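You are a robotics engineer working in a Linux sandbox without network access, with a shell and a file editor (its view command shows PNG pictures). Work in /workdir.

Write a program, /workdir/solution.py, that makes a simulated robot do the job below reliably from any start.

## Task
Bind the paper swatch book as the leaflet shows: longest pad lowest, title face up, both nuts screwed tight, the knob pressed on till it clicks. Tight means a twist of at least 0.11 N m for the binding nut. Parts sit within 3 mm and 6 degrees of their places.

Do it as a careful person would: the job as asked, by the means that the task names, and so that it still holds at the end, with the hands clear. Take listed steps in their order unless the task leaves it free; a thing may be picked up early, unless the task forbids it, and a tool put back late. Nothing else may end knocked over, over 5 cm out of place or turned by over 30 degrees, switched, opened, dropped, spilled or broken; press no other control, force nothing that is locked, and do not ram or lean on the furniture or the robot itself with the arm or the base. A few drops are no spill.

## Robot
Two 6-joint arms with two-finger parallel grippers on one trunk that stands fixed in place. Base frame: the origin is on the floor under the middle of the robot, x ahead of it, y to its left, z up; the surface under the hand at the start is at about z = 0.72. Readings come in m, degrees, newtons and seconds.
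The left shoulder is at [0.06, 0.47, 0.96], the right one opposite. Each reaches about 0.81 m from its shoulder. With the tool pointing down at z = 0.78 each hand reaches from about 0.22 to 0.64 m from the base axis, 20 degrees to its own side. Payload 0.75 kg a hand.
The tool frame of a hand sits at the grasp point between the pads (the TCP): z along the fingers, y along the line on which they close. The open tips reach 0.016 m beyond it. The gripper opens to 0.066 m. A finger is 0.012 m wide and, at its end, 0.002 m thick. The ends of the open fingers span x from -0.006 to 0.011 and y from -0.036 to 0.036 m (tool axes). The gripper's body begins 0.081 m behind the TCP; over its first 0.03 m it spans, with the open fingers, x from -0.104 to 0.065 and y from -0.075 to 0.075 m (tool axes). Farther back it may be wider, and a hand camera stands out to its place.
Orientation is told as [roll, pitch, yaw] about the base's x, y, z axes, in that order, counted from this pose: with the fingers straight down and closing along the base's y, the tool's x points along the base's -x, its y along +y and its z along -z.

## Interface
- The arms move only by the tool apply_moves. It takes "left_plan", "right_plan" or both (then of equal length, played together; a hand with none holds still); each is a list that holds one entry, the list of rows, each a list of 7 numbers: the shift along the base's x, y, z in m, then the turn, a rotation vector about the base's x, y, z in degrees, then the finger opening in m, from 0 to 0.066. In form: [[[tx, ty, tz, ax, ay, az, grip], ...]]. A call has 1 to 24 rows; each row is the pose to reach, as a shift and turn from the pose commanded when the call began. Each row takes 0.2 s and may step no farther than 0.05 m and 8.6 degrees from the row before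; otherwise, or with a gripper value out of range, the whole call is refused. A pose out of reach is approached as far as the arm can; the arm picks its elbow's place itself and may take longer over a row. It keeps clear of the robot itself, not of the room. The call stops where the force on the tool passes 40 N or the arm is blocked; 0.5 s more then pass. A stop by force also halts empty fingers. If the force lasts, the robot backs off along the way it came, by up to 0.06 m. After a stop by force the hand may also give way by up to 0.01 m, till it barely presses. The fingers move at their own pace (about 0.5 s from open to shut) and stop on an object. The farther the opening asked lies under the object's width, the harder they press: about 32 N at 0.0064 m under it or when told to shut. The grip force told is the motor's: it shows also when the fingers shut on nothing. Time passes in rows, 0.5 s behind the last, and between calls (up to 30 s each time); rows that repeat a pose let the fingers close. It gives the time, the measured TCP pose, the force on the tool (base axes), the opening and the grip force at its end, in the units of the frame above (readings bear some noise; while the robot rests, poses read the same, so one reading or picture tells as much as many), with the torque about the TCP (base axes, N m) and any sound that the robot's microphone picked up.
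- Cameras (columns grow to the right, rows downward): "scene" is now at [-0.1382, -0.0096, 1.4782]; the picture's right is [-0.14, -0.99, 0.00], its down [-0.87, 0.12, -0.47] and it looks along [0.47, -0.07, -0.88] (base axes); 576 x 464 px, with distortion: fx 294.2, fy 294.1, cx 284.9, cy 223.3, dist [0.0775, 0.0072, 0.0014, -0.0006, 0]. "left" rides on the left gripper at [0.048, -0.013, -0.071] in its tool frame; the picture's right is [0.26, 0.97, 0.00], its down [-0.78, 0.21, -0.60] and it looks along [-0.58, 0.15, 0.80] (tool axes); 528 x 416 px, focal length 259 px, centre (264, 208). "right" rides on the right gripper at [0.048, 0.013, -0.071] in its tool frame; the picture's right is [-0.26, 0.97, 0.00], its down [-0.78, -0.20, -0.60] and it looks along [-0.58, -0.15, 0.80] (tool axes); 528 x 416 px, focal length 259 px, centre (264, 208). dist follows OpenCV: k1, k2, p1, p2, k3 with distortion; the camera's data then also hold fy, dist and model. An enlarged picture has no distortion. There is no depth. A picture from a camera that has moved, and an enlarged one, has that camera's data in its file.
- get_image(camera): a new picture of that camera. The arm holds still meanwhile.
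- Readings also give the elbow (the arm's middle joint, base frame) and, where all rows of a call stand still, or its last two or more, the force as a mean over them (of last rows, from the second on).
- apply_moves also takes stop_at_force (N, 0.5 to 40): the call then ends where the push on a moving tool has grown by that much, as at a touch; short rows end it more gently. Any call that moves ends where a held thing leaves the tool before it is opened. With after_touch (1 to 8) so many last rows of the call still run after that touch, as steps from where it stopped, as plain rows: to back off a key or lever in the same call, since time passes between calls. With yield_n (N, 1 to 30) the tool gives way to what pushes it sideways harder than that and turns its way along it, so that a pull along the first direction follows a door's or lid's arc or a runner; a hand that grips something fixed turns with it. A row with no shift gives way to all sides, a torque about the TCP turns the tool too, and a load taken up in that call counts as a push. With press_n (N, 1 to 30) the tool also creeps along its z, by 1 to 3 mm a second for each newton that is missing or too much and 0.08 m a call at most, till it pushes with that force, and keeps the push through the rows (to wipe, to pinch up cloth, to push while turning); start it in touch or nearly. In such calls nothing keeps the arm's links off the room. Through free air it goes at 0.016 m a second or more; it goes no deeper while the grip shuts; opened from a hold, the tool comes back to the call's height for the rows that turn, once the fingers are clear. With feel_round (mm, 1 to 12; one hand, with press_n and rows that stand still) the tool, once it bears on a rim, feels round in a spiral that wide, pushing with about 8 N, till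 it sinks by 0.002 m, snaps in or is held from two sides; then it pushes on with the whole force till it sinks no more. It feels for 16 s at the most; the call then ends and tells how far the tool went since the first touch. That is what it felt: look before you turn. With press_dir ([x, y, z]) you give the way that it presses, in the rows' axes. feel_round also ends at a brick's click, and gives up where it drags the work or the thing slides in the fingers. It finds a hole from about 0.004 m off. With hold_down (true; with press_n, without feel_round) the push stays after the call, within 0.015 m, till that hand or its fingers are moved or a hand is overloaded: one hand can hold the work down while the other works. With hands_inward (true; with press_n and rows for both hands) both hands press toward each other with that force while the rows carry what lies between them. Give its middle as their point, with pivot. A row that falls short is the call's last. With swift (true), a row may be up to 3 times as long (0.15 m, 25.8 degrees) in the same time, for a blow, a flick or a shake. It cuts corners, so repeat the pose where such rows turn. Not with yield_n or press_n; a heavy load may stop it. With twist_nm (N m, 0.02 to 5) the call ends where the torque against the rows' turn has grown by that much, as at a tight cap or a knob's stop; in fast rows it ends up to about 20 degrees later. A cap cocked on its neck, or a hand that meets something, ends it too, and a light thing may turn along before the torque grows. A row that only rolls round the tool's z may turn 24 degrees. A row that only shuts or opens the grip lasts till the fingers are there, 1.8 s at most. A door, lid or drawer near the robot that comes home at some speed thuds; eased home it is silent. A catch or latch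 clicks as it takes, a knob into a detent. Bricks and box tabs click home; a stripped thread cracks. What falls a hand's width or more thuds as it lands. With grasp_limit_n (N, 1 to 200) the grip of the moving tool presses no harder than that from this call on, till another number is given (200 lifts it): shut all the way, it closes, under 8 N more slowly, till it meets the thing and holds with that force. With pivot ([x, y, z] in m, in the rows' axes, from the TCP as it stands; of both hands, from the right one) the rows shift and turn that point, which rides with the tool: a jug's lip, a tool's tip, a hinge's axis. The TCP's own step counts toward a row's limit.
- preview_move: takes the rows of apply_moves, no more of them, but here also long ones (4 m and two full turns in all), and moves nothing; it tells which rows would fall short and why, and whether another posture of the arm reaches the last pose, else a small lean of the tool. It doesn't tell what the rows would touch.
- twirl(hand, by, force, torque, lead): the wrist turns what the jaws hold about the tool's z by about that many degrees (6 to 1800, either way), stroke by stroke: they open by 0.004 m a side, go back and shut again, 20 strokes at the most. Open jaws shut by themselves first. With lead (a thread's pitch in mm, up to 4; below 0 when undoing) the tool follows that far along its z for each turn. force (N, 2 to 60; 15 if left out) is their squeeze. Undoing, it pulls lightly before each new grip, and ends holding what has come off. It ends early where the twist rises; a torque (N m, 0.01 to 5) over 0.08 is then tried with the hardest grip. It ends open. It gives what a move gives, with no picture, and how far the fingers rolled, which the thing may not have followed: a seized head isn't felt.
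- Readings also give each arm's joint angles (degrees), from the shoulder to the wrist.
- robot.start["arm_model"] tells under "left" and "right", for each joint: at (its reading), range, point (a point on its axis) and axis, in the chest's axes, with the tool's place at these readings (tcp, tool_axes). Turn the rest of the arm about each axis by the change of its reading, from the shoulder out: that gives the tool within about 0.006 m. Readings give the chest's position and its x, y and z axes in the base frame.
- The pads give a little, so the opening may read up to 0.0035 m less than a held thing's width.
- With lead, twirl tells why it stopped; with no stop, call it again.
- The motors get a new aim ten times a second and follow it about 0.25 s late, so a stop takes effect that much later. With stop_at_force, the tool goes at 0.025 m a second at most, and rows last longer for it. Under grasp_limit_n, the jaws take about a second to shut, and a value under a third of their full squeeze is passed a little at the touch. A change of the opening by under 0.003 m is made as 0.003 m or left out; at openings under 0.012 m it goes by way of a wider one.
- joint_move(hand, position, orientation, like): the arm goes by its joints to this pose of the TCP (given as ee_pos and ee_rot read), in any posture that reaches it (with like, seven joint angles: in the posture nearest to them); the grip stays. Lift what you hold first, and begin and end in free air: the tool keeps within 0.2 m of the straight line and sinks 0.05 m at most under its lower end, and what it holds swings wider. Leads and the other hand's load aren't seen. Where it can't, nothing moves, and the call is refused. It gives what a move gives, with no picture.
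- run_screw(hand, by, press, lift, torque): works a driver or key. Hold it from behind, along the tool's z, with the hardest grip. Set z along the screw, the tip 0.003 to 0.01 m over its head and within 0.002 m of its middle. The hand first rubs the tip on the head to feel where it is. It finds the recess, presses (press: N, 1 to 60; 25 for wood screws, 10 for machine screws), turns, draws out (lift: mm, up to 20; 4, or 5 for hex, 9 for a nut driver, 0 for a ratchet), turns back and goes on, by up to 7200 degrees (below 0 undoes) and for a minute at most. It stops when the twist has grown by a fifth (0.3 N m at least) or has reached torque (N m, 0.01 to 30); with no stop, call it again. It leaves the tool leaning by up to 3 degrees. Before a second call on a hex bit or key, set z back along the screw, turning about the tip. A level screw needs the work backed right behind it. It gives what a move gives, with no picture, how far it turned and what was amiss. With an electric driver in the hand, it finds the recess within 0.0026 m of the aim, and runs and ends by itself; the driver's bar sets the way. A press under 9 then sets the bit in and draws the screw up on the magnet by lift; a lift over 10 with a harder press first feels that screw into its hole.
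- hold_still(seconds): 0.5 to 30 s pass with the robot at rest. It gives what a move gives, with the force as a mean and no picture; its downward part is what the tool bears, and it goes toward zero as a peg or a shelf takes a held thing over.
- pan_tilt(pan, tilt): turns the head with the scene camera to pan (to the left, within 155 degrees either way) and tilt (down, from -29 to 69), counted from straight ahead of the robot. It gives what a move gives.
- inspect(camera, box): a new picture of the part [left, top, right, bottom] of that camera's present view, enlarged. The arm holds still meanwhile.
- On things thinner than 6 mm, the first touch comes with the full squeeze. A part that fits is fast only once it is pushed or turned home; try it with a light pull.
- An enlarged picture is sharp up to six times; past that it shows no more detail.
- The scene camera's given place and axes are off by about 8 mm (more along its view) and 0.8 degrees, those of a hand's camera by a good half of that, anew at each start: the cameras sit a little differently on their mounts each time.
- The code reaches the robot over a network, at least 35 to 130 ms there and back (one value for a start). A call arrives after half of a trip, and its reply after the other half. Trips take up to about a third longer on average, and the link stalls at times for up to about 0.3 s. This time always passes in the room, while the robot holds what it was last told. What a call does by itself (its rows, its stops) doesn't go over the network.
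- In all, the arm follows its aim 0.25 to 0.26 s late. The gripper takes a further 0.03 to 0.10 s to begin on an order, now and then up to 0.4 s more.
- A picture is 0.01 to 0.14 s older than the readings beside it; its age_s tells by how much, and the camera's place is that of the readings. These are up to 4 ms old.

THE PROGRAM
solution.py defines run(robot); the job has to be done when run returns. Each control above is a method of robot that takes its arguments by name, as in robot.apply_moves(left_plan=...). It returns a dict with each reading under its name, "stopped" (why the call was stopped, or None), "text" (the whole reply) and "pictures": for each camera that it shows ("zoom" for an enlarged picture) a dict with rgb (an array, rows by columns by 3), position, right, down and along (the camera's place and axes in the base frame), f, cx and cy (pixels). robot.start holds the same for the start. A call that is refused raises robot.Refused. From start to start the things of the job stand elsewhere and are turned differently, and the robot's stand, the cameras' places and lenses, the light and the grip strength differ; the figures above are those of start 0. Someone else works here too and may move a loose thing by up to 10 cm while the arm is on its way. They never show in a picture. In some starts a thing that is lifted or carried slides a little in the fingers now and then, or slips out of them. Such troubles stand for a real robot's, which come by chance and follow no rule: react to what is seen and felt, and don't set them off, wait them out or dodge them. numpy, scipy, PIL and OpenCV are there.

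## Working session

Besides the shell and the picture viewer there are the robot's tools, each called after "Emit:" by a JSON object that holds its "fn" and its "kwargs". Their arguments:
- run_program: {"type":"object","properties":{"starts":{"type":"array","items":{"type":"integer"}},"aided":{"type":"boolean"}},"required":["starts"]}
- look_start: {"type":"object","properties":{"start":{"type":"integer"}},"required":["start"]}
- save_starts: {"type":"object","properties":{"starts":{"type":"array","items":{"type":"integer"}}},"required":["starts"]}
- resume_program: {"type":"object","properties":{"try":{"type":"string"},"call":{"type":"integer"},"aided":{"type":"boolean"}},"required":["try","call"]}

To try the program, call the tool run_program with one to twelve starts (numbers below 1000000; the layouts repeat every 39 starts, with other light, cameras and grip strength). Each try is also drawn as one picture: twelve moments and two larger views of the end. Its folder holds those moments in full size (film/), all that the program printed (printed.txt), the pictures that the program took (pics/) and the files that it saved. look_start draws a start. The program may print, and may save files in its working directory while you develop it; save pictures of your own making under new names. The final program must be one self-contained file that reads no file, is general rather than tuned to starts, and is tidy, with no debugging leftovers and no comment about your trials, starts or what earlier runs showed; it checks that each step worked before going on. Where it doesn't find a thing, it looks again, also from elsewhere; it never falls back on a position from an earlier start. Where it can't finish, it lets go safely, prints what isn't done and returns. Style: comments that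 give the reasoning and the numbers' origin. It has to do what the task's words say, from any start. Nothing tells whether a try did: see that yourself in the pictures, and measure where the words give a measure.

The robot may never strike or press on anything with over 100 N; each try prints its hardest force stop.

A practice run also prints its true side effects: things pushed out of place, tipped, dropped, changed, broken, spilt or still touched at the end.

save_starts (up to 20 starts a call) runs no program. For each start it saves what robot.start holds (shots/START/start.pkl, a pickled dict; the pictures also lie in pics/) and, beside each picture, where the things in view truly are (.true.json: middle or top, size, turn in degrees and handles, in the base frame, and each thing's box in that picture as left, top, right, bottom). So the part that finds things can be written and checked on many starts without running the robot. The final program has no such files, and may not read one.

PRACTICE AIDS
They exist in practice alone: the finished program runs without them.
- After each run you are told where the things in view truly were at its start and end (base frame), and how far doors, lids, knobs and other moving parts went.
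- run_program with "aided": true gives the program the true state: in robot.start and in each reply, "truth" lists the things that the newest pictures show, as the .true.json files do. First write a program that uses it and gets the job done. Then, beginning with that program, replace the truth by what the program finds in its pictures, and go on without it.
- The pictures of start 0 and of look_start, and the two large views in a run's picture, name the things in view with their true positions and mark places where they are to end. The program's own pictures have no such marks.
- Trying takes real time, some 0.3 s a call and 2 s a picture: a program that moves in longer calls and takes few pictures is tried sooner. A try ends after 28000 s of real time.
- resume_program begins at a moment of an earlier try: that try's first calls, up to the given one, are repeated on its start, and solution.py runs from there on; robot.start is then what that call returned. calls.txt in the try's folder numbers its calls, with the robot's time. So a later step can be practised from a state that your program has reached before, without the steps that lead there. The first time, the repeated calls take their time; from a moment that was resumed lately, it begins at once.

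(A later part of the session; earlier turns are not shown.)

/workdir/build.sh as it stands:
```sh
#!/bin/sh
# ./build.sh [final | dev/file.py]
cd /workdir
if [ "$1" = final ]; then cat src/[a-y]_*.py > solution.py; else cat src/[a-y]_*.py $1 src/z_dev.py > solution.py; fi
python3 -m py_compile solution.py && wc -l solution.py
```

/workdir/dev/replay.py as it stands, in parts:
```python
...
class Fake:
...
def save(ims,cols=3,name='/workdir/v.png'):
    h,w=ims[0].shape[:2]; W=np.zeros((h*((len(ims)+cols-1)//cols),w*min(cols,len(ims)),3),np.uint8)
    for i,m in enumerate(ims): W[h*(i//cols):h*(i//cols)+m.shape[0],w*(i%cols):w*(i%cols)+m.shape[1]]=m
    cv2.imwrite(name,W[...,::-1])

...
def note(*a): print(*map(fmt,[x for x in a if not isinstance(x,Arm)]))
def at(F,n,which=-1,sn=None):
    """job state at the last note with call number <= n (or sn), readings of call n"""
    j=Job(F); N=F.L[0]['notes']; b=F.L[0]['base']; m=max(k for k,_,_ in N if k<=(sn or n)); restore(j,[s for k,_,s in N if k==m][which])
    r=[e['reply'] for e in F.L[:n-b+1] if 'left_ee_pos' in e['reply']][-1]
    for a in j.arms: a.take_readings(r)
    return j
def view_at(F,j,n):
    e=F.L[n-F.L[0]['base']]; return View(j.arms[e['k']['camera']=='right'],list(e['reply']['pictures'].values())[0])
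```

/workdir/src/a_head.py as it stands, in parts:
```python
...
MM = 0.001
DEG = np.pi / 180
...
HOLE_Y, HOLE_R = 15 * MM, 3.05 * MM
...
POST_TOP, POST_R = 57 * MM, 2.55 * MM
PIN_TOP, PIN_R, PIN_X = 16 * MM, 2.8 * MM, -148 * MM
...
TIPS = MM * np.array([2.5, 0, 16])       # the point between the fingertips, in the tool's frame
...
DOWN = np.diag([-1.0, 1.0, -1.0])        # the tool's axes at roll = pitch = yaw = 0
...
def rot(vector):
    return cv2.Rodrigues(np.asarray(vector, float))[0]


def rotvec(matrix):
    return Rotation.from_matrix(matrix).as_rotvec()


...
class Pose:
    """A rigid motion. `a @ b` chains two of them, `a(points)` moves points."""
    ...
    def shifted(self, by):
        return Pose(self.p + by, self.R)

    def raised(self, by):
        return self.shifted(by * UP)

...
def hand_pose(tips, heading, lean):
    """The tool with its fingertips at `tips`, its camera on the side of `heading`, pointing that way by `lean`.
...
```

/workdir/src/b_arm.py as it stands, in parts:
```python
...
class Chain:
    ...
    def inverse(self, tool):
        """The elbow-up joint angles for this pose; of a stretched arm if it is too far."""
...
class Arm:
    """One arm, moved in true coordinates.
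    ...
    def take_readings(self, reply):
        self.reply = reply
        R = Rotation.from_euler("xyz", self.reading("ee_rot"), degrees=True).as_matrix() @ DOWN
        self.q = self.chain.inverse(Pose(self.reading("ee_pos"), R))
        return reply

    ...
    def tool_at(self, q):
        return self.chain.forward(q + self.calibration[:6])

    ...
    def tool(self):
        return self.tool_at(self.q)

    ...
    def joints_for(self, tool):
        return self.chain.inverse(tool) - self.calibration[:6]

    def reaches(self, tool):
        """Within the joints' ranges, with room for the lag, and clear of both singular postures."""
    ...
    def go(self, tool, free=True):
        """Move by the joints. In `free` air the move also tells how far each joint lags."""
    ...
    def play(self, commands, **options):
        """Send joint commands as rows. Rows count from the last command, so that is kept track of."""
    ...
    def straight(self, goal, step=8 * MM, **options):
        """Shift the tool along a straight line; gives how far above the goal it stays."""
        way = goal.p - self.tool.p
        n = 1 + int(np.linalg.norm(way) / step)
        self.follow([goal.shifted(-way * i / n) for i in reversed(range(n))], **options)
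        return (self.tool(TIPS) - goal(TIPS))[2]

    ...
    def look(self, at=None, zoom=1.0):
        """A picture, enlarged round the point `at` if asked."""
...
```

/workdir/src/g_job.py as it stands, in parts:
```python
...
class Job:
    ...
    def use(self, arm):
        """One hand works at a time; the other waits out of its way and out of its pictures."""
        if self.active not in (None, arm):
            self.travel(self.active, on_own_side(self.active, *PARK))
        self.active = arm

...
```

View /workdir/runs/020_start11/film.png

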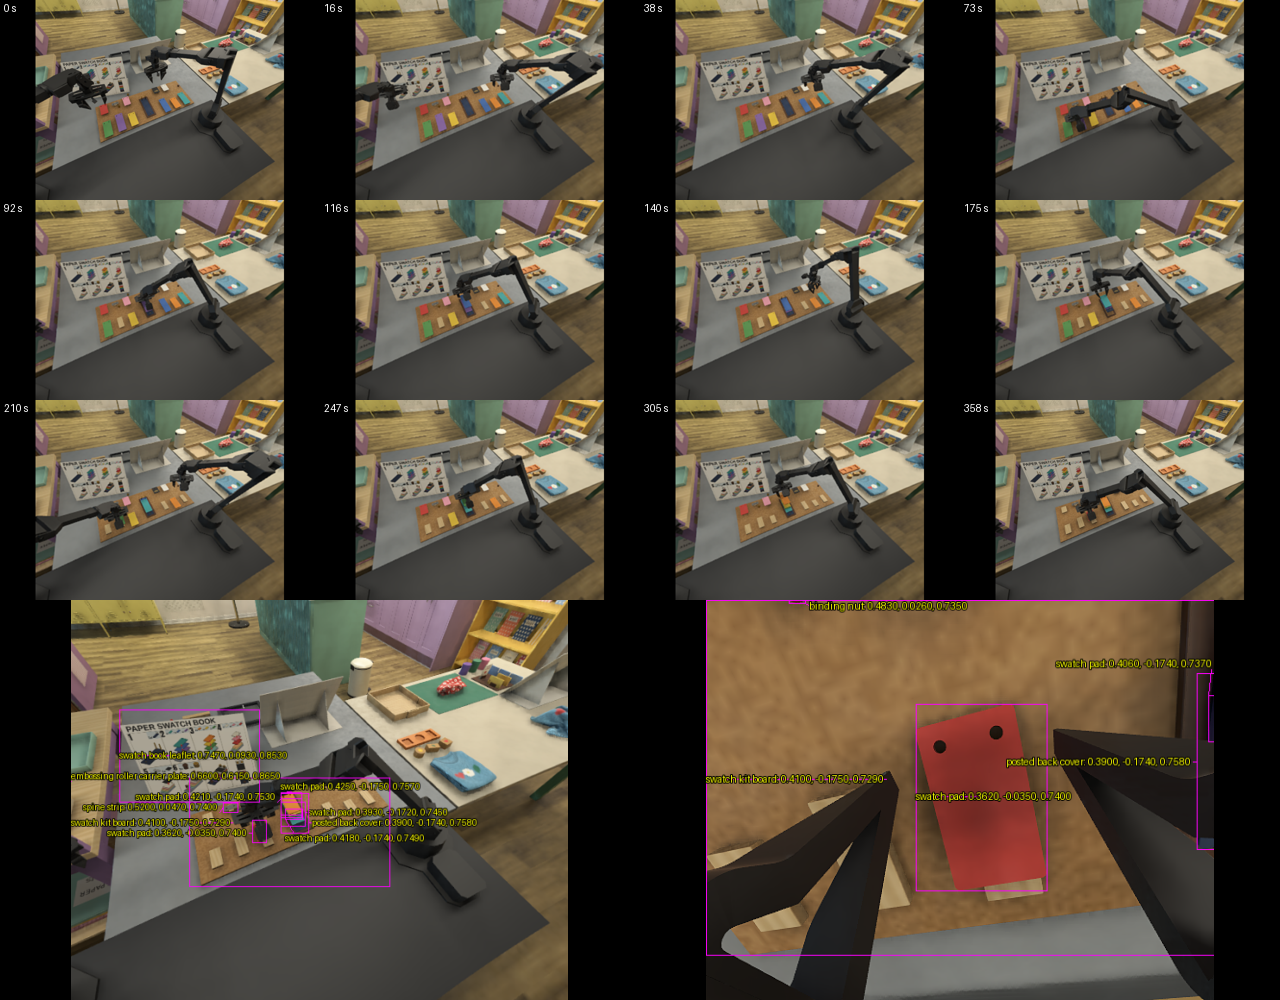

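```bash
cd /workdir && cat > dev/t10.py <<'E'
exec(open('/workdir/dev/replay.py').read())
F=Fake('020'); ims=[]
for n in (59,91,130,199,229,263):
    j=at(F,n,sn=n+1); v=view_at(F,j,n); ims.append(v.rgb); print(v.rgb.shape,v.f)
save(ims,3)
E
python3 dev/t10.py
```

```text
(416, 528, 3) 570.0
(416, 528, 3) 570.0
(416, 528, 3) 570.0
(416, 528, 3) 570.0
(416, 528, 3) 570.0
(416, 528, 3) 570.0
```

View /workdir/v.png

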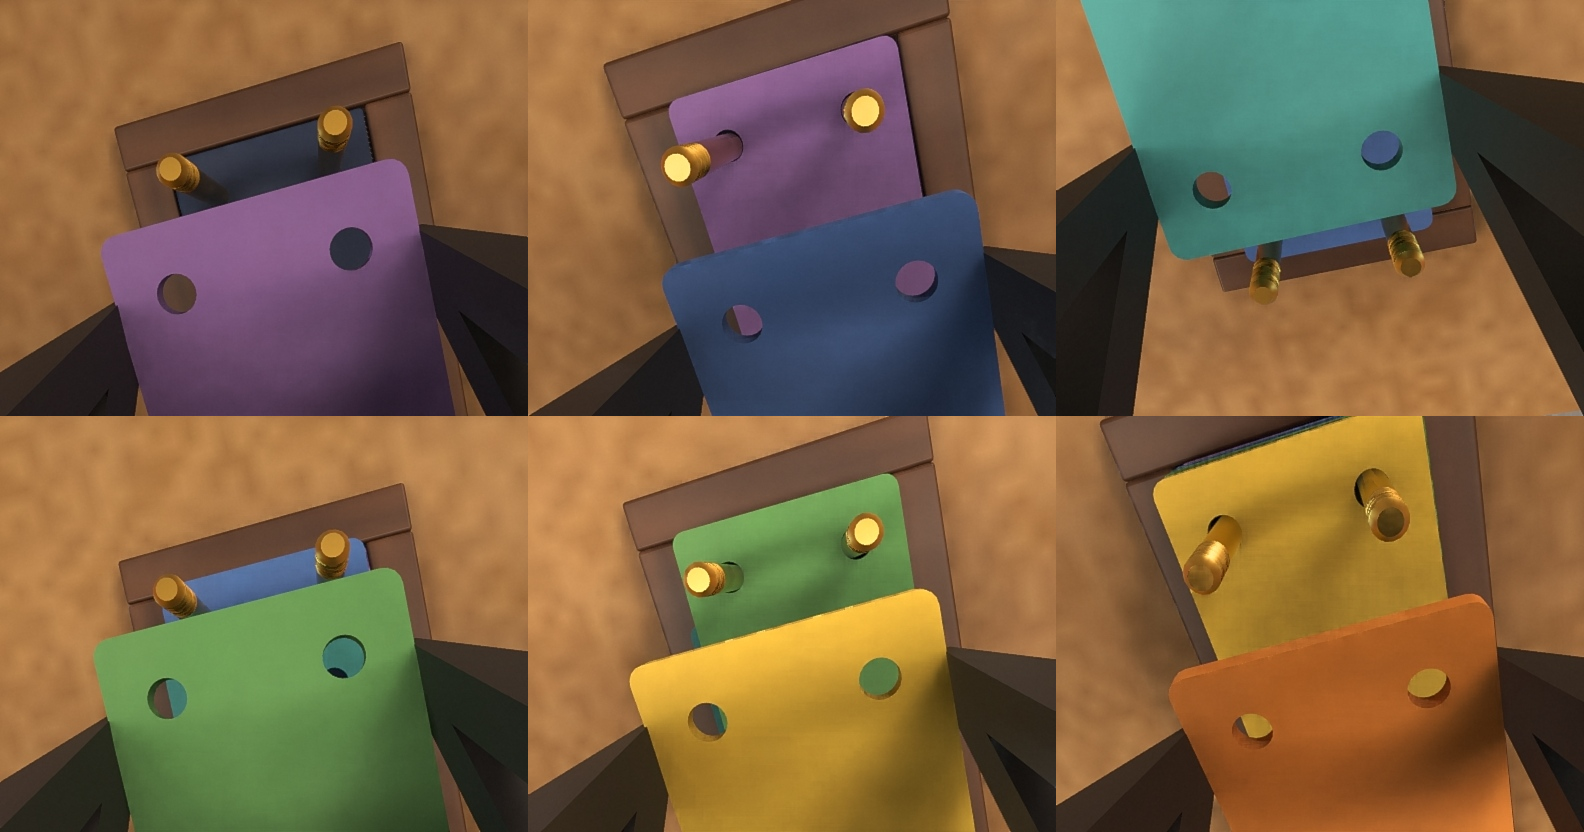

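```bash
cd /workdir && sed -n 40,50p runs/020_start11/calls.txt | cut -c1-150; cat > dev/e12.py <<'E'
RESUME=('020_start11',44)
def resumed(j):
    r=j.arms[1]; b=j.kit.book; j.use(r)
    for pt,h,ln in (((0,0,POST_TOP-.006),180,-28),((0,0,POST_TOP-.022),180,-28),((0,0,POST_TOP-.006),150,-35),((PIN_X,0,PIN_TOP+.02),0,-10)):
        t=hand_pose(np.zeros(3),h*DEG,ln*DEG); t=t.shifted(b(pt)-t((.007,0,-.012)))
        print(r.reaches(t),t(TIPS)*1e3)
        if not r.reaches(t): continue
        r.go(t.raised(.06)); r.straight(t); note('x')
        if pt[0]==0:
            for y in(-1,1): r.look(b((0,y*HOLE_Y,POST_TOP-.007)),5)
            r.look(b((0,0,POST_TOP-.022)),1.8)
        else: r.look(b((PIN_X,0,PIN_TOP-.004)),6)
        r.straight(t.raised(.06))
E
./build.sh dev/e12.py
```

```text
40 37.0 s joint_move
41 37.1 s get_image
42 38.5 s joint_move
43 38.6 s get_image
44 39.6 s joint_move
45 61.9 s apply_moves
46 67.3 s apply_moves
47 68.1 s apply_moves
48 68.2 s get_image
49 69.3 s joint_move
50 70.1 s joint_move
1305 solution.py
```

Emit:
{"fn": "resume_program", "kwargs": {"try": "020_start11", "call": 44, "aided": true}}

```text
start 11: the program ran to its end; ended at 68 s after 22 calls; force stops 1, the hardest at 40 N; side effects: none; picture: runs/022_start11/film.png
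truly, at the start (base frame, m): swatch pad middle [0.341, 0.047, 0.741], turned -90.0 degrees; swatch pad middle [0.337, -0.309, 0.741], turned -90.0 degrees; swatch pad middle [0.333, -0.485, 0.741], turned -90.0 degrees; swatch pad middle [0.329, 0.135, 0.741], turned -90.0 degrees; swatch pad middle [0.325, -0.041, 0.741], turned -90.0 degrees; swatch pad middle [0.321, -0.397, 0.741], turned -90.0 degrees; swatch pad middle [0.503, 0.135, 0.741], turned -90.0 degrees; swatch pad middle [0.507, -0.041, 0.741], turned -90.0 degrees; swatch pad middle [0.511, -0.397, 0.741], turned -90.0 degrees; front cover middle [0.516, -0.309, 0.74], turned -90.0 degrees; spine strip middle [0.52, 0.047, 0.74], turned -90.0 degrees; binding nut middle [0.483, 0.026, 0.735], turned 30.0 degrees; binding nut middle [0.584, -0.072, 0.726], turned -131.0 degrees; pull knob middle [0.483, -0.525, 0.737], turned 120.0 degrees; posted back cover middle [0.39, -0.175, 0.758], turned -90.0 degrees; swatch kit board middle [0.41, -0.175, 0.729], turned -90.0 degrees
truly, at the end (base frame, m): swatch pad middle [0.341, 0.047, 0.741], turned -90.0 degrees; swatch pad middle [0.337, -0.309, 0.741], turned -90.0 degrees; swatch pad middle [0.333, -0.485, 0.741], turned -90.0 degrees; swatch pad middle [0.329, 0.135, 0.741], turned -90.0 degrees; swatch pad middle [0.325, -0.041, 0.741], turned -90.0 degrees; swatch pad middle [0.321, -0.397, 0.741], turned -90.0 degrees; swatch pad middle [0.503, 0.135, 0.741], turned -90.0 degrees; swatch pad middle [0.507, -0.041, 0.741], turned -90.0 degrees; swatch pad middle [0.511, -0.397, 0.741], turned -90.0 degrees; front cover middle [0.516, -0.309, 0.74], turned -90.0 degrees; spine strip middle [0.52, 0.047, 0.74], turned -90.0 degrees; binding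 nut middle [0.483, 0.026, 0.735], turned 30.0 degrees; binding nut middle [0.584, -0.072, 0.726], turned -131.0 degrees; pull knob middle [0.483, -0.525, 0.737], turned 120.0 degrees; posted back cover middle [0.39, -0.175, 0.758], turned -90.0 degrees; swatch kit board middle [0.41, -0.175, 0.729], turned -90.0 degrees
truly, parts that move: embossing roller carrier plate slides from 0 (shut) to 250 (open) mm: 0 at the start, 0 to 0 on the way, 0 at the end
True [ 484.  -177.1  759.9]
46 x
True [ 484.  -177.1  743.9]
52 x
True [ 484.  -187.   762.1]
58 x
True [ 309.6 -176.4  740.7]
64 x
cpu 0
```

```bash
cd /workdir && cat > dev/t11.py <<'E'
exec(open('/workdir/dev/replay.py').read())
F=Fake(sys.argv[1]); ims=[list(e['reply']['pictures'].values())[0]['rgb'] for e in F.L[1:] if e['fn'] in('inspect','get_image')]
idx=eval(sys.argv[2]) if len(sys.argv)>2 else range(len(ims)); print(len(ims))
save([ims[i] for i in idx],int(sys.argv[3]) if len(sys.argv)>3 else 3)
E
python3 dev/t11.py 022 "[0,1,5,6,7,9]"
```

```text
10
```

View /workdir/v.png

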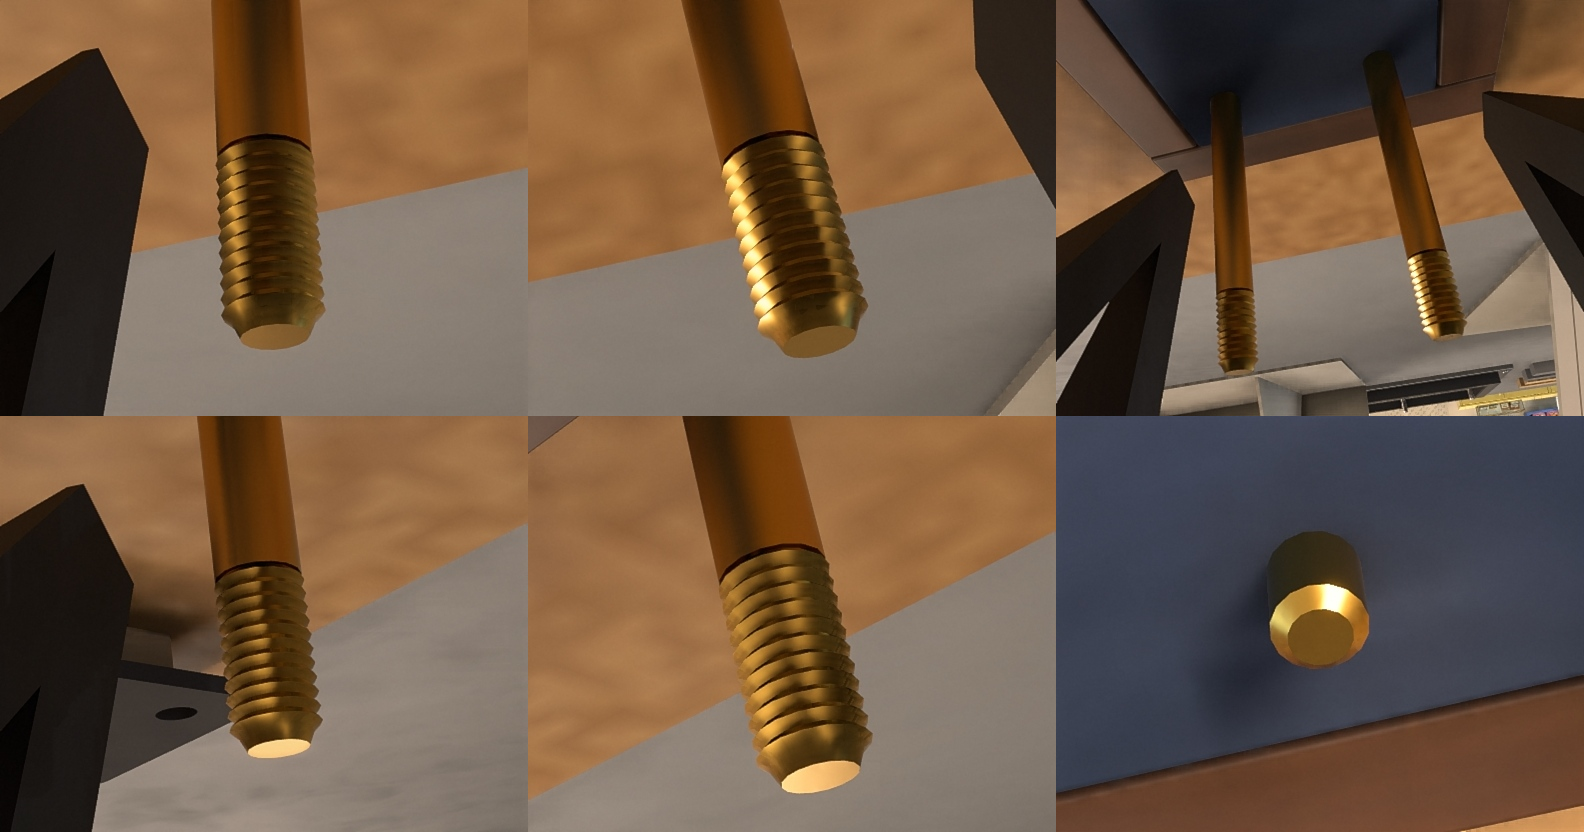

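```bash
cd /workdir && cat > dev/t12.py <<'E'
exec(open('/workdir/dev/replay.py').read())
np.set_printoptions(precision=2,suppress=True,linewidth=200,floatmode='fixed',sign=' ')
F=Fake('021_start11'); r=Arm(F,'right'); cmd=None
for i,e in enumerate(F.L[1:32],1):
    k=e['k']
    if e['fn']=='joint_move' and k['hand']=='right':
        P=Pose(k['position'],Rotation.from_euler('xyz',k['orientation'],degrees=True).as_matrix()@DOWN)
    elif e['fn']=='apply_moves':
        row=np.array(k['right_plan'][0][-1]); P=Pose(P.p+row[:3],rot(row[3:6]*DEG)@P.R)
    elif e['fn']=='joint_move': continue
    r.take_readings(e['reply']); c=r.chain.inverse(P)
    print(i,e['fn'][:5],len(k.get('right_plan',[[]])[0]),'%.1f'%e['reply']['time_s'],'q',r.q/DEG,'c-q',(c-r.q)/DEG)
print(F.L[5]['reply']['text'])
E
python3 dev/t12.py
```

```text
2 joint 0 5.6 q [  43.02   29.58   86.89  -12.81   53.19 -130.30] c-q [ 0.36 -0.39 -0.90 -0.16 -0.24 -0.20]
3 apply 5 7.2 q [  43.03   31.54   88.05  -13.45   49.91 -129.14] c-q [ 0.11 -0.57 -0.03 -0.05  0.16  0.23]
4 apply 5 8.8 q [  43.02   30.93   88.60  -13.17   50.19 -129.54] c-q [ 0.22 -0.15 -0.56 -0.17  0.25  0.49]
5 apply 5 10.4 q [  43.16   31.69   87.51  -13.25   50.81 -129.22] c-q [ 0.19 -0.49  0.01 -0.22 -0.27  0.44]
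6 apply 5 12.0 q [  43.18   31.22   88.18  -13.32   50.01 -129.31] c-q [ 0.14 -0.37 -0.10 -0.20  0.01  0.47]
7 apply 5 13.6 q [  43.21   31.21   88.29  -13.37   49.94 -129.13] c-q [ 0.11 -0.36 -0.21 -0.15  0.07  0.30]
8 hold_ 0 16.2 q [  43.19   31.21   88.38  -13.26   49.89 -129.30] c-q [ 0.13 -0.35 -0.30 -0.26  0.12  0.47]
9 apply 1 17.0 q [  43.23   31.26   88.34  -13.35   49.97 -129.20] c-q [ 0.09 -0.40 -0.26 -0.17  0.05  0.37]
10 apply 1 17.8 q [  43.18   31.43   88.45  -13.41   49.55 -129.17] c-q [ 0.14 -0.29 -0.22 -0.19  0.05  0.46]
11 apply 1 18.6 q [  43.21   31.78   88.68  -13.54   48.99 -128.95] c-q [ 0.11 -0.25 -0.27 -0.18  0.05  0.42]
12 apply 1 19.4 q [  43.20   33.20   89.23  -13.87   47.16 -128.30] c-q [ 0.12 -0.37 -0.28 -0.23  0.10  0.34]
13 apply 1 20.2 q [  43.22   35.34   89.71  -14.59   44.54 -127.41] c-q [ 0.10 -0.40 -0.15 -0.15  0.07  0.38]
14 joint 0 21.2 q [  43.28   30.02   86.50  -12.83   53.62 -130.03] c-q [-0.40 -2.08 -0.49  0.15 -0.43 -0.47]
15 apply 4 22.6 q [  43.20   31.30   88.42  -13.43   49.74 -129.36] c-q [-0.06 -0.32 -0.40 -0.07  0.34  0.44]
16 apply 4 24.0 q [  43.19   31.34   87.96  -13.09   50.54 -129.36] c-q [-0.13 -0.32 -0.28 -0.28  0.08  0.53]
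17 apply 4 25.4 q [  43.25   31.33   88.12  -13.39   50.18 -128.90] c-q [-0.25 -0.30 -0.33 -0.19  0.18  0.16]
18 apply 4 26.9 q [  43.24   31.34   87.99  -13.53   50.44 -129.23] c-q [-0.36 -0.30 -0.25  0.04  0.03  0.11]
19 apply 4 28.3 q [  43.22   31.33   87.73  -13.35   50.91 -129.40] c-q [-0.35 -0.29  0.02 -0.13 -0.44  0.28]
20 hold_ 0 30.9 q [  43.19   31.38   87.78  -13.35   50.95 -129.42] c-q [-0.31 -0.33 -0.04 -0.14 -0.48  0.30]
21 apply 1 31.7 q [  43.18   31.36   87.85  -13.36   50.89 -129.42] c-q [-0.30 -0.32 -0.11 -0.13 -0.42  0.30]
22 apply 1 32.5 q [  43.19   31.60   88.03  -13.48   50.36 -129.16] c-q [-0.31 -0.27 -0.14 -0.09 -0.31  0.17]
23 apply 1 33.3 q [  43.18   32.01   88.21  -13.59   49.80 -128.99] c-q [-0.30 -0.29 -0.13 -0.09 -0.30  0.18]
24 apply 1 34.1 q [  43.19   33.26   88.71  -13.95   48.09 -128.43] c-q [-0.31 -0.25 -0.10 -0.11 -0.38  0.20]
25 apply 1 34.9 q [  43.14   35.19   89.51  -14.56   45.42 -127.67] c-q [-0.26 -0.06 -0.29 -0.15 -0.35  0.36]
26 joint 0 35.9 q [  43.17   29.54   87.13  -12.95   52.94 -130.13] c-q [-0.07 -1.84 -0.99  0.28  0.18 -0.37]
27 joint 0 37.1 q [  48.39   43.79   64.22  -21.93   57.24 -122.34] c-q [ 0.18 -0.52 -1.00 -0.36 -0.17  0.63]
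28 apply 5 38.7 q [  48.40   45.26   65.37  -22.52   54.54 -120.92] c-q [-0.10 -0.53 -0.17 -0.46 -0.17  0.44]
29 apply 5 40.3 q [  48.37   45.03   65.62  -23.05   54.25 -120.62] c-q [-0.18 -0.39 -0.55 -0.19  0.16  0.23]
30 apply 5 41.9 q [  48.38   45.42   65.08  -22.63   55.03 -120.91] c-q [-0.27 -0.64 -0.39 -0.33 -0.30  0.30]
31 apply 5 43.5 q [  48.39   44.93   65.25  -23.00   54.38 -120.43] c-q [-0.36 -0.40 -0.40 -0.12 -0.10 -0.11]
time_s: 10.4
left_ee_pos: [0.325, 0.2982, 0.968]
left_ee_rot: [0.5, 11.8, -151.5]
left_ft_force: [3.0, -2.9, -0.9]
left_ft_torque: [0.02, 0.02, 0.08]
left_grip_width: 0.066
left_finger_force: 0.1
left_joint angles: [39.7, -8.5, 0.0, 118.4, -11.9, 65.7, -107.3]
left_elbow: [0.0708, 0.461, 1.266]
right_ee_pos: [0.454, -0.1493, 0.8444]
right_ee_rot: [0.2, 14.8, 179.9]
right_ft_force: [1.7, -0.3, 2.3]
right_ft_torque: [-0.05, 0.06, 0.02]
right_grip_width: 0.066
right_finger_force: 0.0
right_joint angles: [43.2, 31.7, 0.0, 87.6, -13.3, 50.7, -129.2]
right_elbow: [0.212, -0.328, 1.184]
right joints allow a turn about the tool's z of: [300.0, -40.0]
chest position: [-0.0, -0.0001, 0.9598]
chest axes: [[1.0, 0.0, 0.0], [0.0, 1.0, 0.0], [0.0, 0.0, 1.0]]
head pan, tilt: [-25.4, 50.4]
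```

```bash
cd /workdir && cat > dev/e13.py <<'E'
def jac(a,p):
    t=a.tool_at(a.q); return np.transpose([(a.tool_at(a.q+d)(p)-t(p))/1e-5 for d in 1e-5*np.eye(6)])
def step(a,tool,rows,mode):
    e=a.joints_for(tool)-a.q
    mid,half=a.lag.mean(0),(a.lag[1]-a.lag[0])/2
    s=np.sign(e); act=np.abs(e)>.04*DEG
    slack=np.maximum(0,.8*half-s*(a.command-a.q-mid))
    c=a.command+e+act*s*slack
    a.play([a.command+(c-a.command)*(i+1)/rows for i in range(rows)])
def run(robot):
    l,r=[Arm(robot,h) for h in('left','right')]
    l.go(hand_pose((.33,.3,.95),.5,.2))
    for tips,h,ln in(((.46,-.15,.83),0,15),((.51,-.07,.83),0,25),((.46,-.15,.83),0,0)):
        t=hand_pose(tips,h,ln*DEG); r.go(t.shifted((0,-.1,.02)));r.go(t.raised(.02))
        for rows in(2,5):
          for rep in range(3):
            r.straight(t.shifted((-.024,0,.005))); r.straight(t.raised(.014)); out=[]
            for dz in(10,6,3,0,-3):
                step(r,t.raised(dz*MM),rows,0); out.append((r.tool(TIPS)-t.raised(dz*MM)(TIPS))/MM)
            print(rows,*out,'%.1f'%(rotvec(r.tool.R@t.R.T)[2]/DEG))
E
./build.sh dev/e13.py
```

```text
1312 solution.py
```

Emit:
{"fn": "run_program", "kwargs": {"starts": [11,20], "aided": true}}

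```text
start 11: the program ran to its end; ended at 181 s after 133 calls; force stops 0; side effects: none; picture: runs/023_start11/film.png
truly, at the start (base frame, m): swatch pad middle [0.341, 0.047, 0.741], turned -90.0 degrees; swatch pad middle [0.337, -0.309, 0.741], turned -90.0 degrees; swatch pad middle [0.333, -0.485, 0.741], turned -90.0 degrees; swatch pad middle [0.329, 0.135, 0.741], turned -90.0 degrees; swatch pad middle [0.325, -0.041, 0.741], turned -90.0 degrees; swatch pad middle [0.321, -0.397, 0.741], turned -90.0 degrees; swatch pad middle [0.503, 0.135, 0.741], turned -90.0 degrees; swatch pad middle [0.507, -0.041, 0.741], turned -90.0 degrees; swatch pad middle [0.511, -0.397, 0.741], turned -90.0 degrees; front cover middle [0.516, -0.309, 0.74], turned -90.0 degrees; spine strip middle [0.52, 0.047, 0.74], turned -90.0 degrees; binding nut middle [0.483, 0.026, 0.735], turned 30.0 degrees; binding nut middle [0.584, -0.072, 0.726], turned -131.0 degrees; pull knob middle [0.483, -0.525, 0.737], turned 120.0 degrees; posted back cover middle [0.39, -0.175, 0.758], turned -90.0 degrees; swatch kit board middle [0.41, -0.175, 0.729], turned -90.0 degrees
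truly, at the end (base frame, m): swatch pad middle [0.341, 0.047, 0.741], turned -90.0 degrees; swatch pad middle [0.337, -0.309, 0.741], turned -90.0 degrees; swatch pad middle [0.333, -0.485, 0.741], turned -90.0 degrees; swatch pad middle [0.329, 0.135, 0.741], turned -90.0 degrees; swatch pad middle [0.325, -0.041, 0.741], turned -90.0 degrees; swatch pad middle [0.321, -0.397, 0.741], turned -90.0 degrees; swatch pad middle [0.503, 0.135, 0.741], turned -90.0 degrees; swatch pad middle [0.507, -0.041, 0.741], turned -90.0 degrees; swatch pad middle [0.511, -0.397, 0.741], turned -90.0 degrees; front cover middle [0.516, -0.309, 0.74], turned -90.0 degrees; spine strip middle [0.52, 0.047, 0.74], turned -90.0 degrees; binding nut middle [0.483, 0.026, 0.735], turned 30.0 degrees; binding nut middle [0.584, -0.072, 0.726], turned -131.0 degrees; pull knob middle [0.483, -0.525, 0.737], turned 120.0 degrees; posted back cover middle [0.39, -0.175, 0.758], turned -90.0 degrees; swatch kit board middle [0.41, -0.175, 0.729], turned -90.0 degrees
2 [ 2.   1.  -0.1] [2.  1.  1.7] [-0.2 -0.7 -1.4] [-0.  -0.9 -0.2] [ 0.9 -0.1 -0.3] -0.1
2 [ 0.3  0.3 -0. ] [ 0.7 -0.5 -0.9] [ 0.2 -0.9 -1.4] [-0.2  0.  -1.6] [-0.6 -0.1 -0.4] -0.1
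2 [-0.2 -0.5 -1.1] [-0.2  0.6  0.7] [ 0.1 -0.1 -1.6] [ 0.3 -0.1  0.1] [-0.5 -0.  -1.5] -0.1
5 [2.3 1.4 0.5] [ 1.5 -0.5  0. ] [-0.5  0.3 -1.1] [-0.4 -0.7 -0.9] [ 0.1  0.1 -0. ] -0.1
5 [0.7 0.5 0.2] [ 0.2 -1.  -0.5] [ 0.7 -1.  -0.3] [ 0.1 -0.3 -0.3] [-0.4 -0.1 -0.8] -0.1
5 [3.1 2.3 2.4] [-0.3 -0.7 -0.3] [ 0.4 -0.3 -0.6] [-0.2 -1.4 -1.6] [-0.   1.7  0.5] -0.1
2 [0.6 1.7 1. ] [-0.5 -0.8 -2.2] [-0.5 -1.1 -1. ] [0.5 0.4 1. ] [ 0.1 -0.1 -3.1] 0.3
2 [-0.1  0.9 -0.6] [-0.3 -0.  -0.4] [-0.4 -1.3 -1.9] [ 0.7 -0.4 -1.4] [1.2 0.2 0.6] -0.1
2 [0.9 0.1 1.2] [ 0.1 -2.1 -1.2] [-1.4 -2.2 -3.3] [1.4 0.7 0.4] [-0.7 -0.1 -1.8] -0.1
5 [0.  2.1 0.1] [ 1.   0.1 -1. ] [ 1.  -0.7 -0.4] [ 0.5 -1.3 -0.9] [-0.7  1.1  0.2] -0.1
5 [-0.9  0.6 -1.8] [-0.3  0.5  0. ] [ 1.   0.4 -0.3] [-0.5 -1.1 -0.9] [ 0.   0.2 -0.9] 0.2
5 [-0.4  0.9 -0.9] [ 1.2 -1.4 -0.3] [ 1.2 -1.9 -1. ] [ 0.9 -0.1 -1.2] [-1.3  0.1  0.2] 0.2
2 [-0.3  0.8 -0.6] [-0.4 -0.6  0.1] [ 0.4  0.2 -1.5] [-0.2 -0.2 -1.7] [ 0.1 -1.5  1.3] -0.1
2 [ 1.4  1.3 -0.1] [ 1.6  0.4 -0.3] [-0.   0.4 -1.2] [ 0.4 -0.  -0.2] [ 0.1 -0.7 -0.8] -0.3
2 [ 1.5  0.4 -0.4] [ 0.7 -0.2 -1.2] [ 1.3  0.6 -0.2] [-1.4 -1.5 -2.3] [ 1.3 -0.4 -0.1] 0.1
5 [2.8 1.8 0.8] [ 1.9  0.8 -0.6] [-1.2 -1.1 -2.4] [ 1.3 -0.1 -0.1] [0.9 0.4 0.5] 0.0
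5 [ 0.3  0.8 -1.4] [-0.8 -0.4 -0.4] [ 0.5 -0.6 -1.6] [ 1.1 -0.2 -0.6] [-0.3 -0.9 -0.1] 0.0
5 [0.3 0.  0. ] [-0.6 -0.6 -2.5] [ 0.9  0.7 -1.1] [-1.  -0.7 -1.1] [-0.9 -0.7 -1. ] 0.0
cpu 0

start 20: the program ran to its end; ended at 185 s after 133 calls; force stops 0; side effects: none; picture: runs/023_start20/film.png
truly, at the start (base frame, m): swatch pad middle [0.391, 0.197, 0.741], turned -90.0 degrees; swatch pad middle [0.387, -0.159, 0.741], turned -90.0 degrees; swatch pad middle [0.383, -0.335, 0.741], turned -90.0 degrees; swatch pad middle [0.379, 0.285, 0.741], turned -90.0 degrees; swatch pad middle [0.375, 0.109, 0.741], turned -90.0 degrees; swatch pad middle [0.371, -0.247, 0.741], turned -90.0 degrees; swatch pad middle [0.553, 0.285, 0.741], turned -90.0 degrees; swatch pad middle [0.557, 0.109, 0.741], turned -90.0 degrees; swatch pad middle [0.561, -0.247, 0.741], turned -90.0 degrees; front cover middle [0.566, -0.159, 0.74], turned -90.0 degrees; spine strip middle [0.57, 0.197, 0.74], turned -90.0 degrees; binding nut middle [0.45, -0.079, 0.735], turned 150.0 degrees; binding nut middle [0.553, 0.039, 0.735], turned -134.0 degrees; pull knob middle [0.521, -0.076, 0.737], turned -100.0 degrees; posted back cover middle [0.44, -0.025, 0.758], turned -90.0 degrees; swatch kit board middle [0.46, -0.025, 0.729], turned -90.0 degrees
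truly, at the end (base frame, m): swatch pad middle [0.391, 0.197, 0.741], turned -90.0 degrees; swatch pad middle [0.387, -0.159, 0.741], turned -90.0 degrees; swatch pad middle [0.383, -0.335, 0.741], turned -90.0 degrees; swatch pad middle [0.379, 0.285, 0.741], turned -90.0 degrees; swatch pad middle [0.375, 0.109, 0.741], turned -90.0 degrees; swatch pad middle [0.371, -0.247, 0.741], turned -90.0 degrees; swatch pad middle [0.553, 0.285, 0.741], turned -90.0 degrees; swatch pad middle [0.557, 0.109, 0.741], turned -90.0 degrees; swatch pad middle [0.561, -0.247, 0.741], turned -90.0 degrees; front cover middle [0.566, -0.159, 0.74], turned -90.0 degrees; spine strip middle [0.57, 0.197, 0.74], turned -90.0 degrees; binding nut middle [0.45, -0.079, 0.735], turned 150.0 degrees; binding nut middle [0.553, 0.039, 0.735], turned -134.0 degrees; pull knob middle [0.521, -0.076, 0.737], turned -100.0 degrees; posted back cover middle [0.44, -0.025, 0.758], turned -90.0 degrees; swatch kit board middle [0.46, -0.025, 0.729], turned -90.0 degrees
2 [-0.1  1.4  0.3] [ 0.3 -0.9  0.5] [ 0.4 -1.1 -1.4] [ 0.1  0.  -0. ] [-1.  -0.6 -2.3] 0.1
2 [ 0.1  0.1 -0. ] [ 0.   0.2 -1.5] [-1.4 -1.4 -1.6] [-0.7 -1.2 -2.7] [ 1.4  0.3 -0.2] -0.3
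2 [ 0.2  0.8 -0.4] [ 0.  -0.9 -2.7] [1.1 0.3 0.5] [ 0.9 -0.1 -1.5] [-0.6 -0.9 -1.4] -0.1
5 [ 0.6  0.9 -0.1] [ 1.2 -0.3  0.5] [ 1.1 -0.4  0.1] [-0.  -0.4 -0.4] [ 0.9  0.1 -0.7] 0.0
5 [ 0.3 -0.5 -1.7] [ 0.4  0.2 -0.9] [-0.3 -0.6 -1.4] [-0.3 -1.1  0.1] [ 0.3 -0.5 -1.5] -0.4
5 [ 1.1  0.8 -0.8] [-1.  -1.3 -1.9] [-1.3 -1.7 -1.8] [ 0.4 -0.1  0.4] [ 1.  -1.   0.5] -0.5
2 [0.5 0.7 1.4] [-0.4 -1.5 -1.1] [ 0.4 -0.8 -0.7] [1.7 1.6 2.2] [-0.6  0.3 -0.2] 0.1
2 [0.1 1.  0.5] [ 0.9 -2.8 -1.4] [ 0.5 -2.5 -2.7] [ 0.5 -0.1 -1.2] [-0.8 -0.4 -0.2] -0.0
2 [1.6 1.6 1.1] [ 0.3 -0.7  0.3] [-0.8 -0.9 -3.3] [-1.3 -2.6 -2.4] [1.5 0.2 0.8] -0.2
5 [-1.  -0.3  1.1] [-0.5 -1.2 -3.7] [-0.  -0.4 -2.1] [-0.1 -1.5 -1. ] [ 0.4 -0.3 -0.7] 0.0
5 [1.2 3.  0.3] [ 0.5 -0.  -1.9] [-0.3 -0.8 -1.8] [ 0.1 -0.5  1.3] [ 1.6 -1.  -1.9] -0.1
5 [1.8 1.7 0.3] [ 0.1 -2.1 -2.6] [ 1.4 -0.5  0.5] [0.9 1.7 0.7] [-0.5  0.4 -1.6] 0.0
2 [-0.1  0.2 -0.8] [-0.3 -0.4 -0.2] [-0.2 -0.4  0.5] [ 0.3 -0.1 -1.6] [ 0.4 -0.2 -1.5] 0.0
2 [2.  1.8 2. ] [ 1.2 -1.1  0.1] [ 0.7 -1.5 -1.5] [ 0.   0.4 -0.1] [0.5 0.  0.4] 0.3
2 [ 0.4 -0.1 -1.1] [ 0.3 -0.2  0.4] [ 0.4 -0.4 -0.3] [ 0.2 -0.6 -0.7] [-0.8 -1.2 -0.3] -0.2
5 [1.9 2.2 0.9] [ 0.6 -1.5 -1.8] [ 1.3 -0.   0.4] [-1.9 -2.5 -2.9] [ 1.6  0.7 -0.9] -0.1
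5 [ 1.2 -0.8  0. ] [-0.3 -1.2 -2.4] [-2.1 -1.7 -2.4] [ 0.2 -1.1 -0.4] [-1.3 -1.6 -2.1] 0.3
5 [ 0.9  0.7 -0.6] [-0.   0.4  0. ] [-2.2 -1.4 -1.2] [ 0.7  0.2 -0.5] [ 1.2 -0.7 -1.3] -0.1
cpu 0
```

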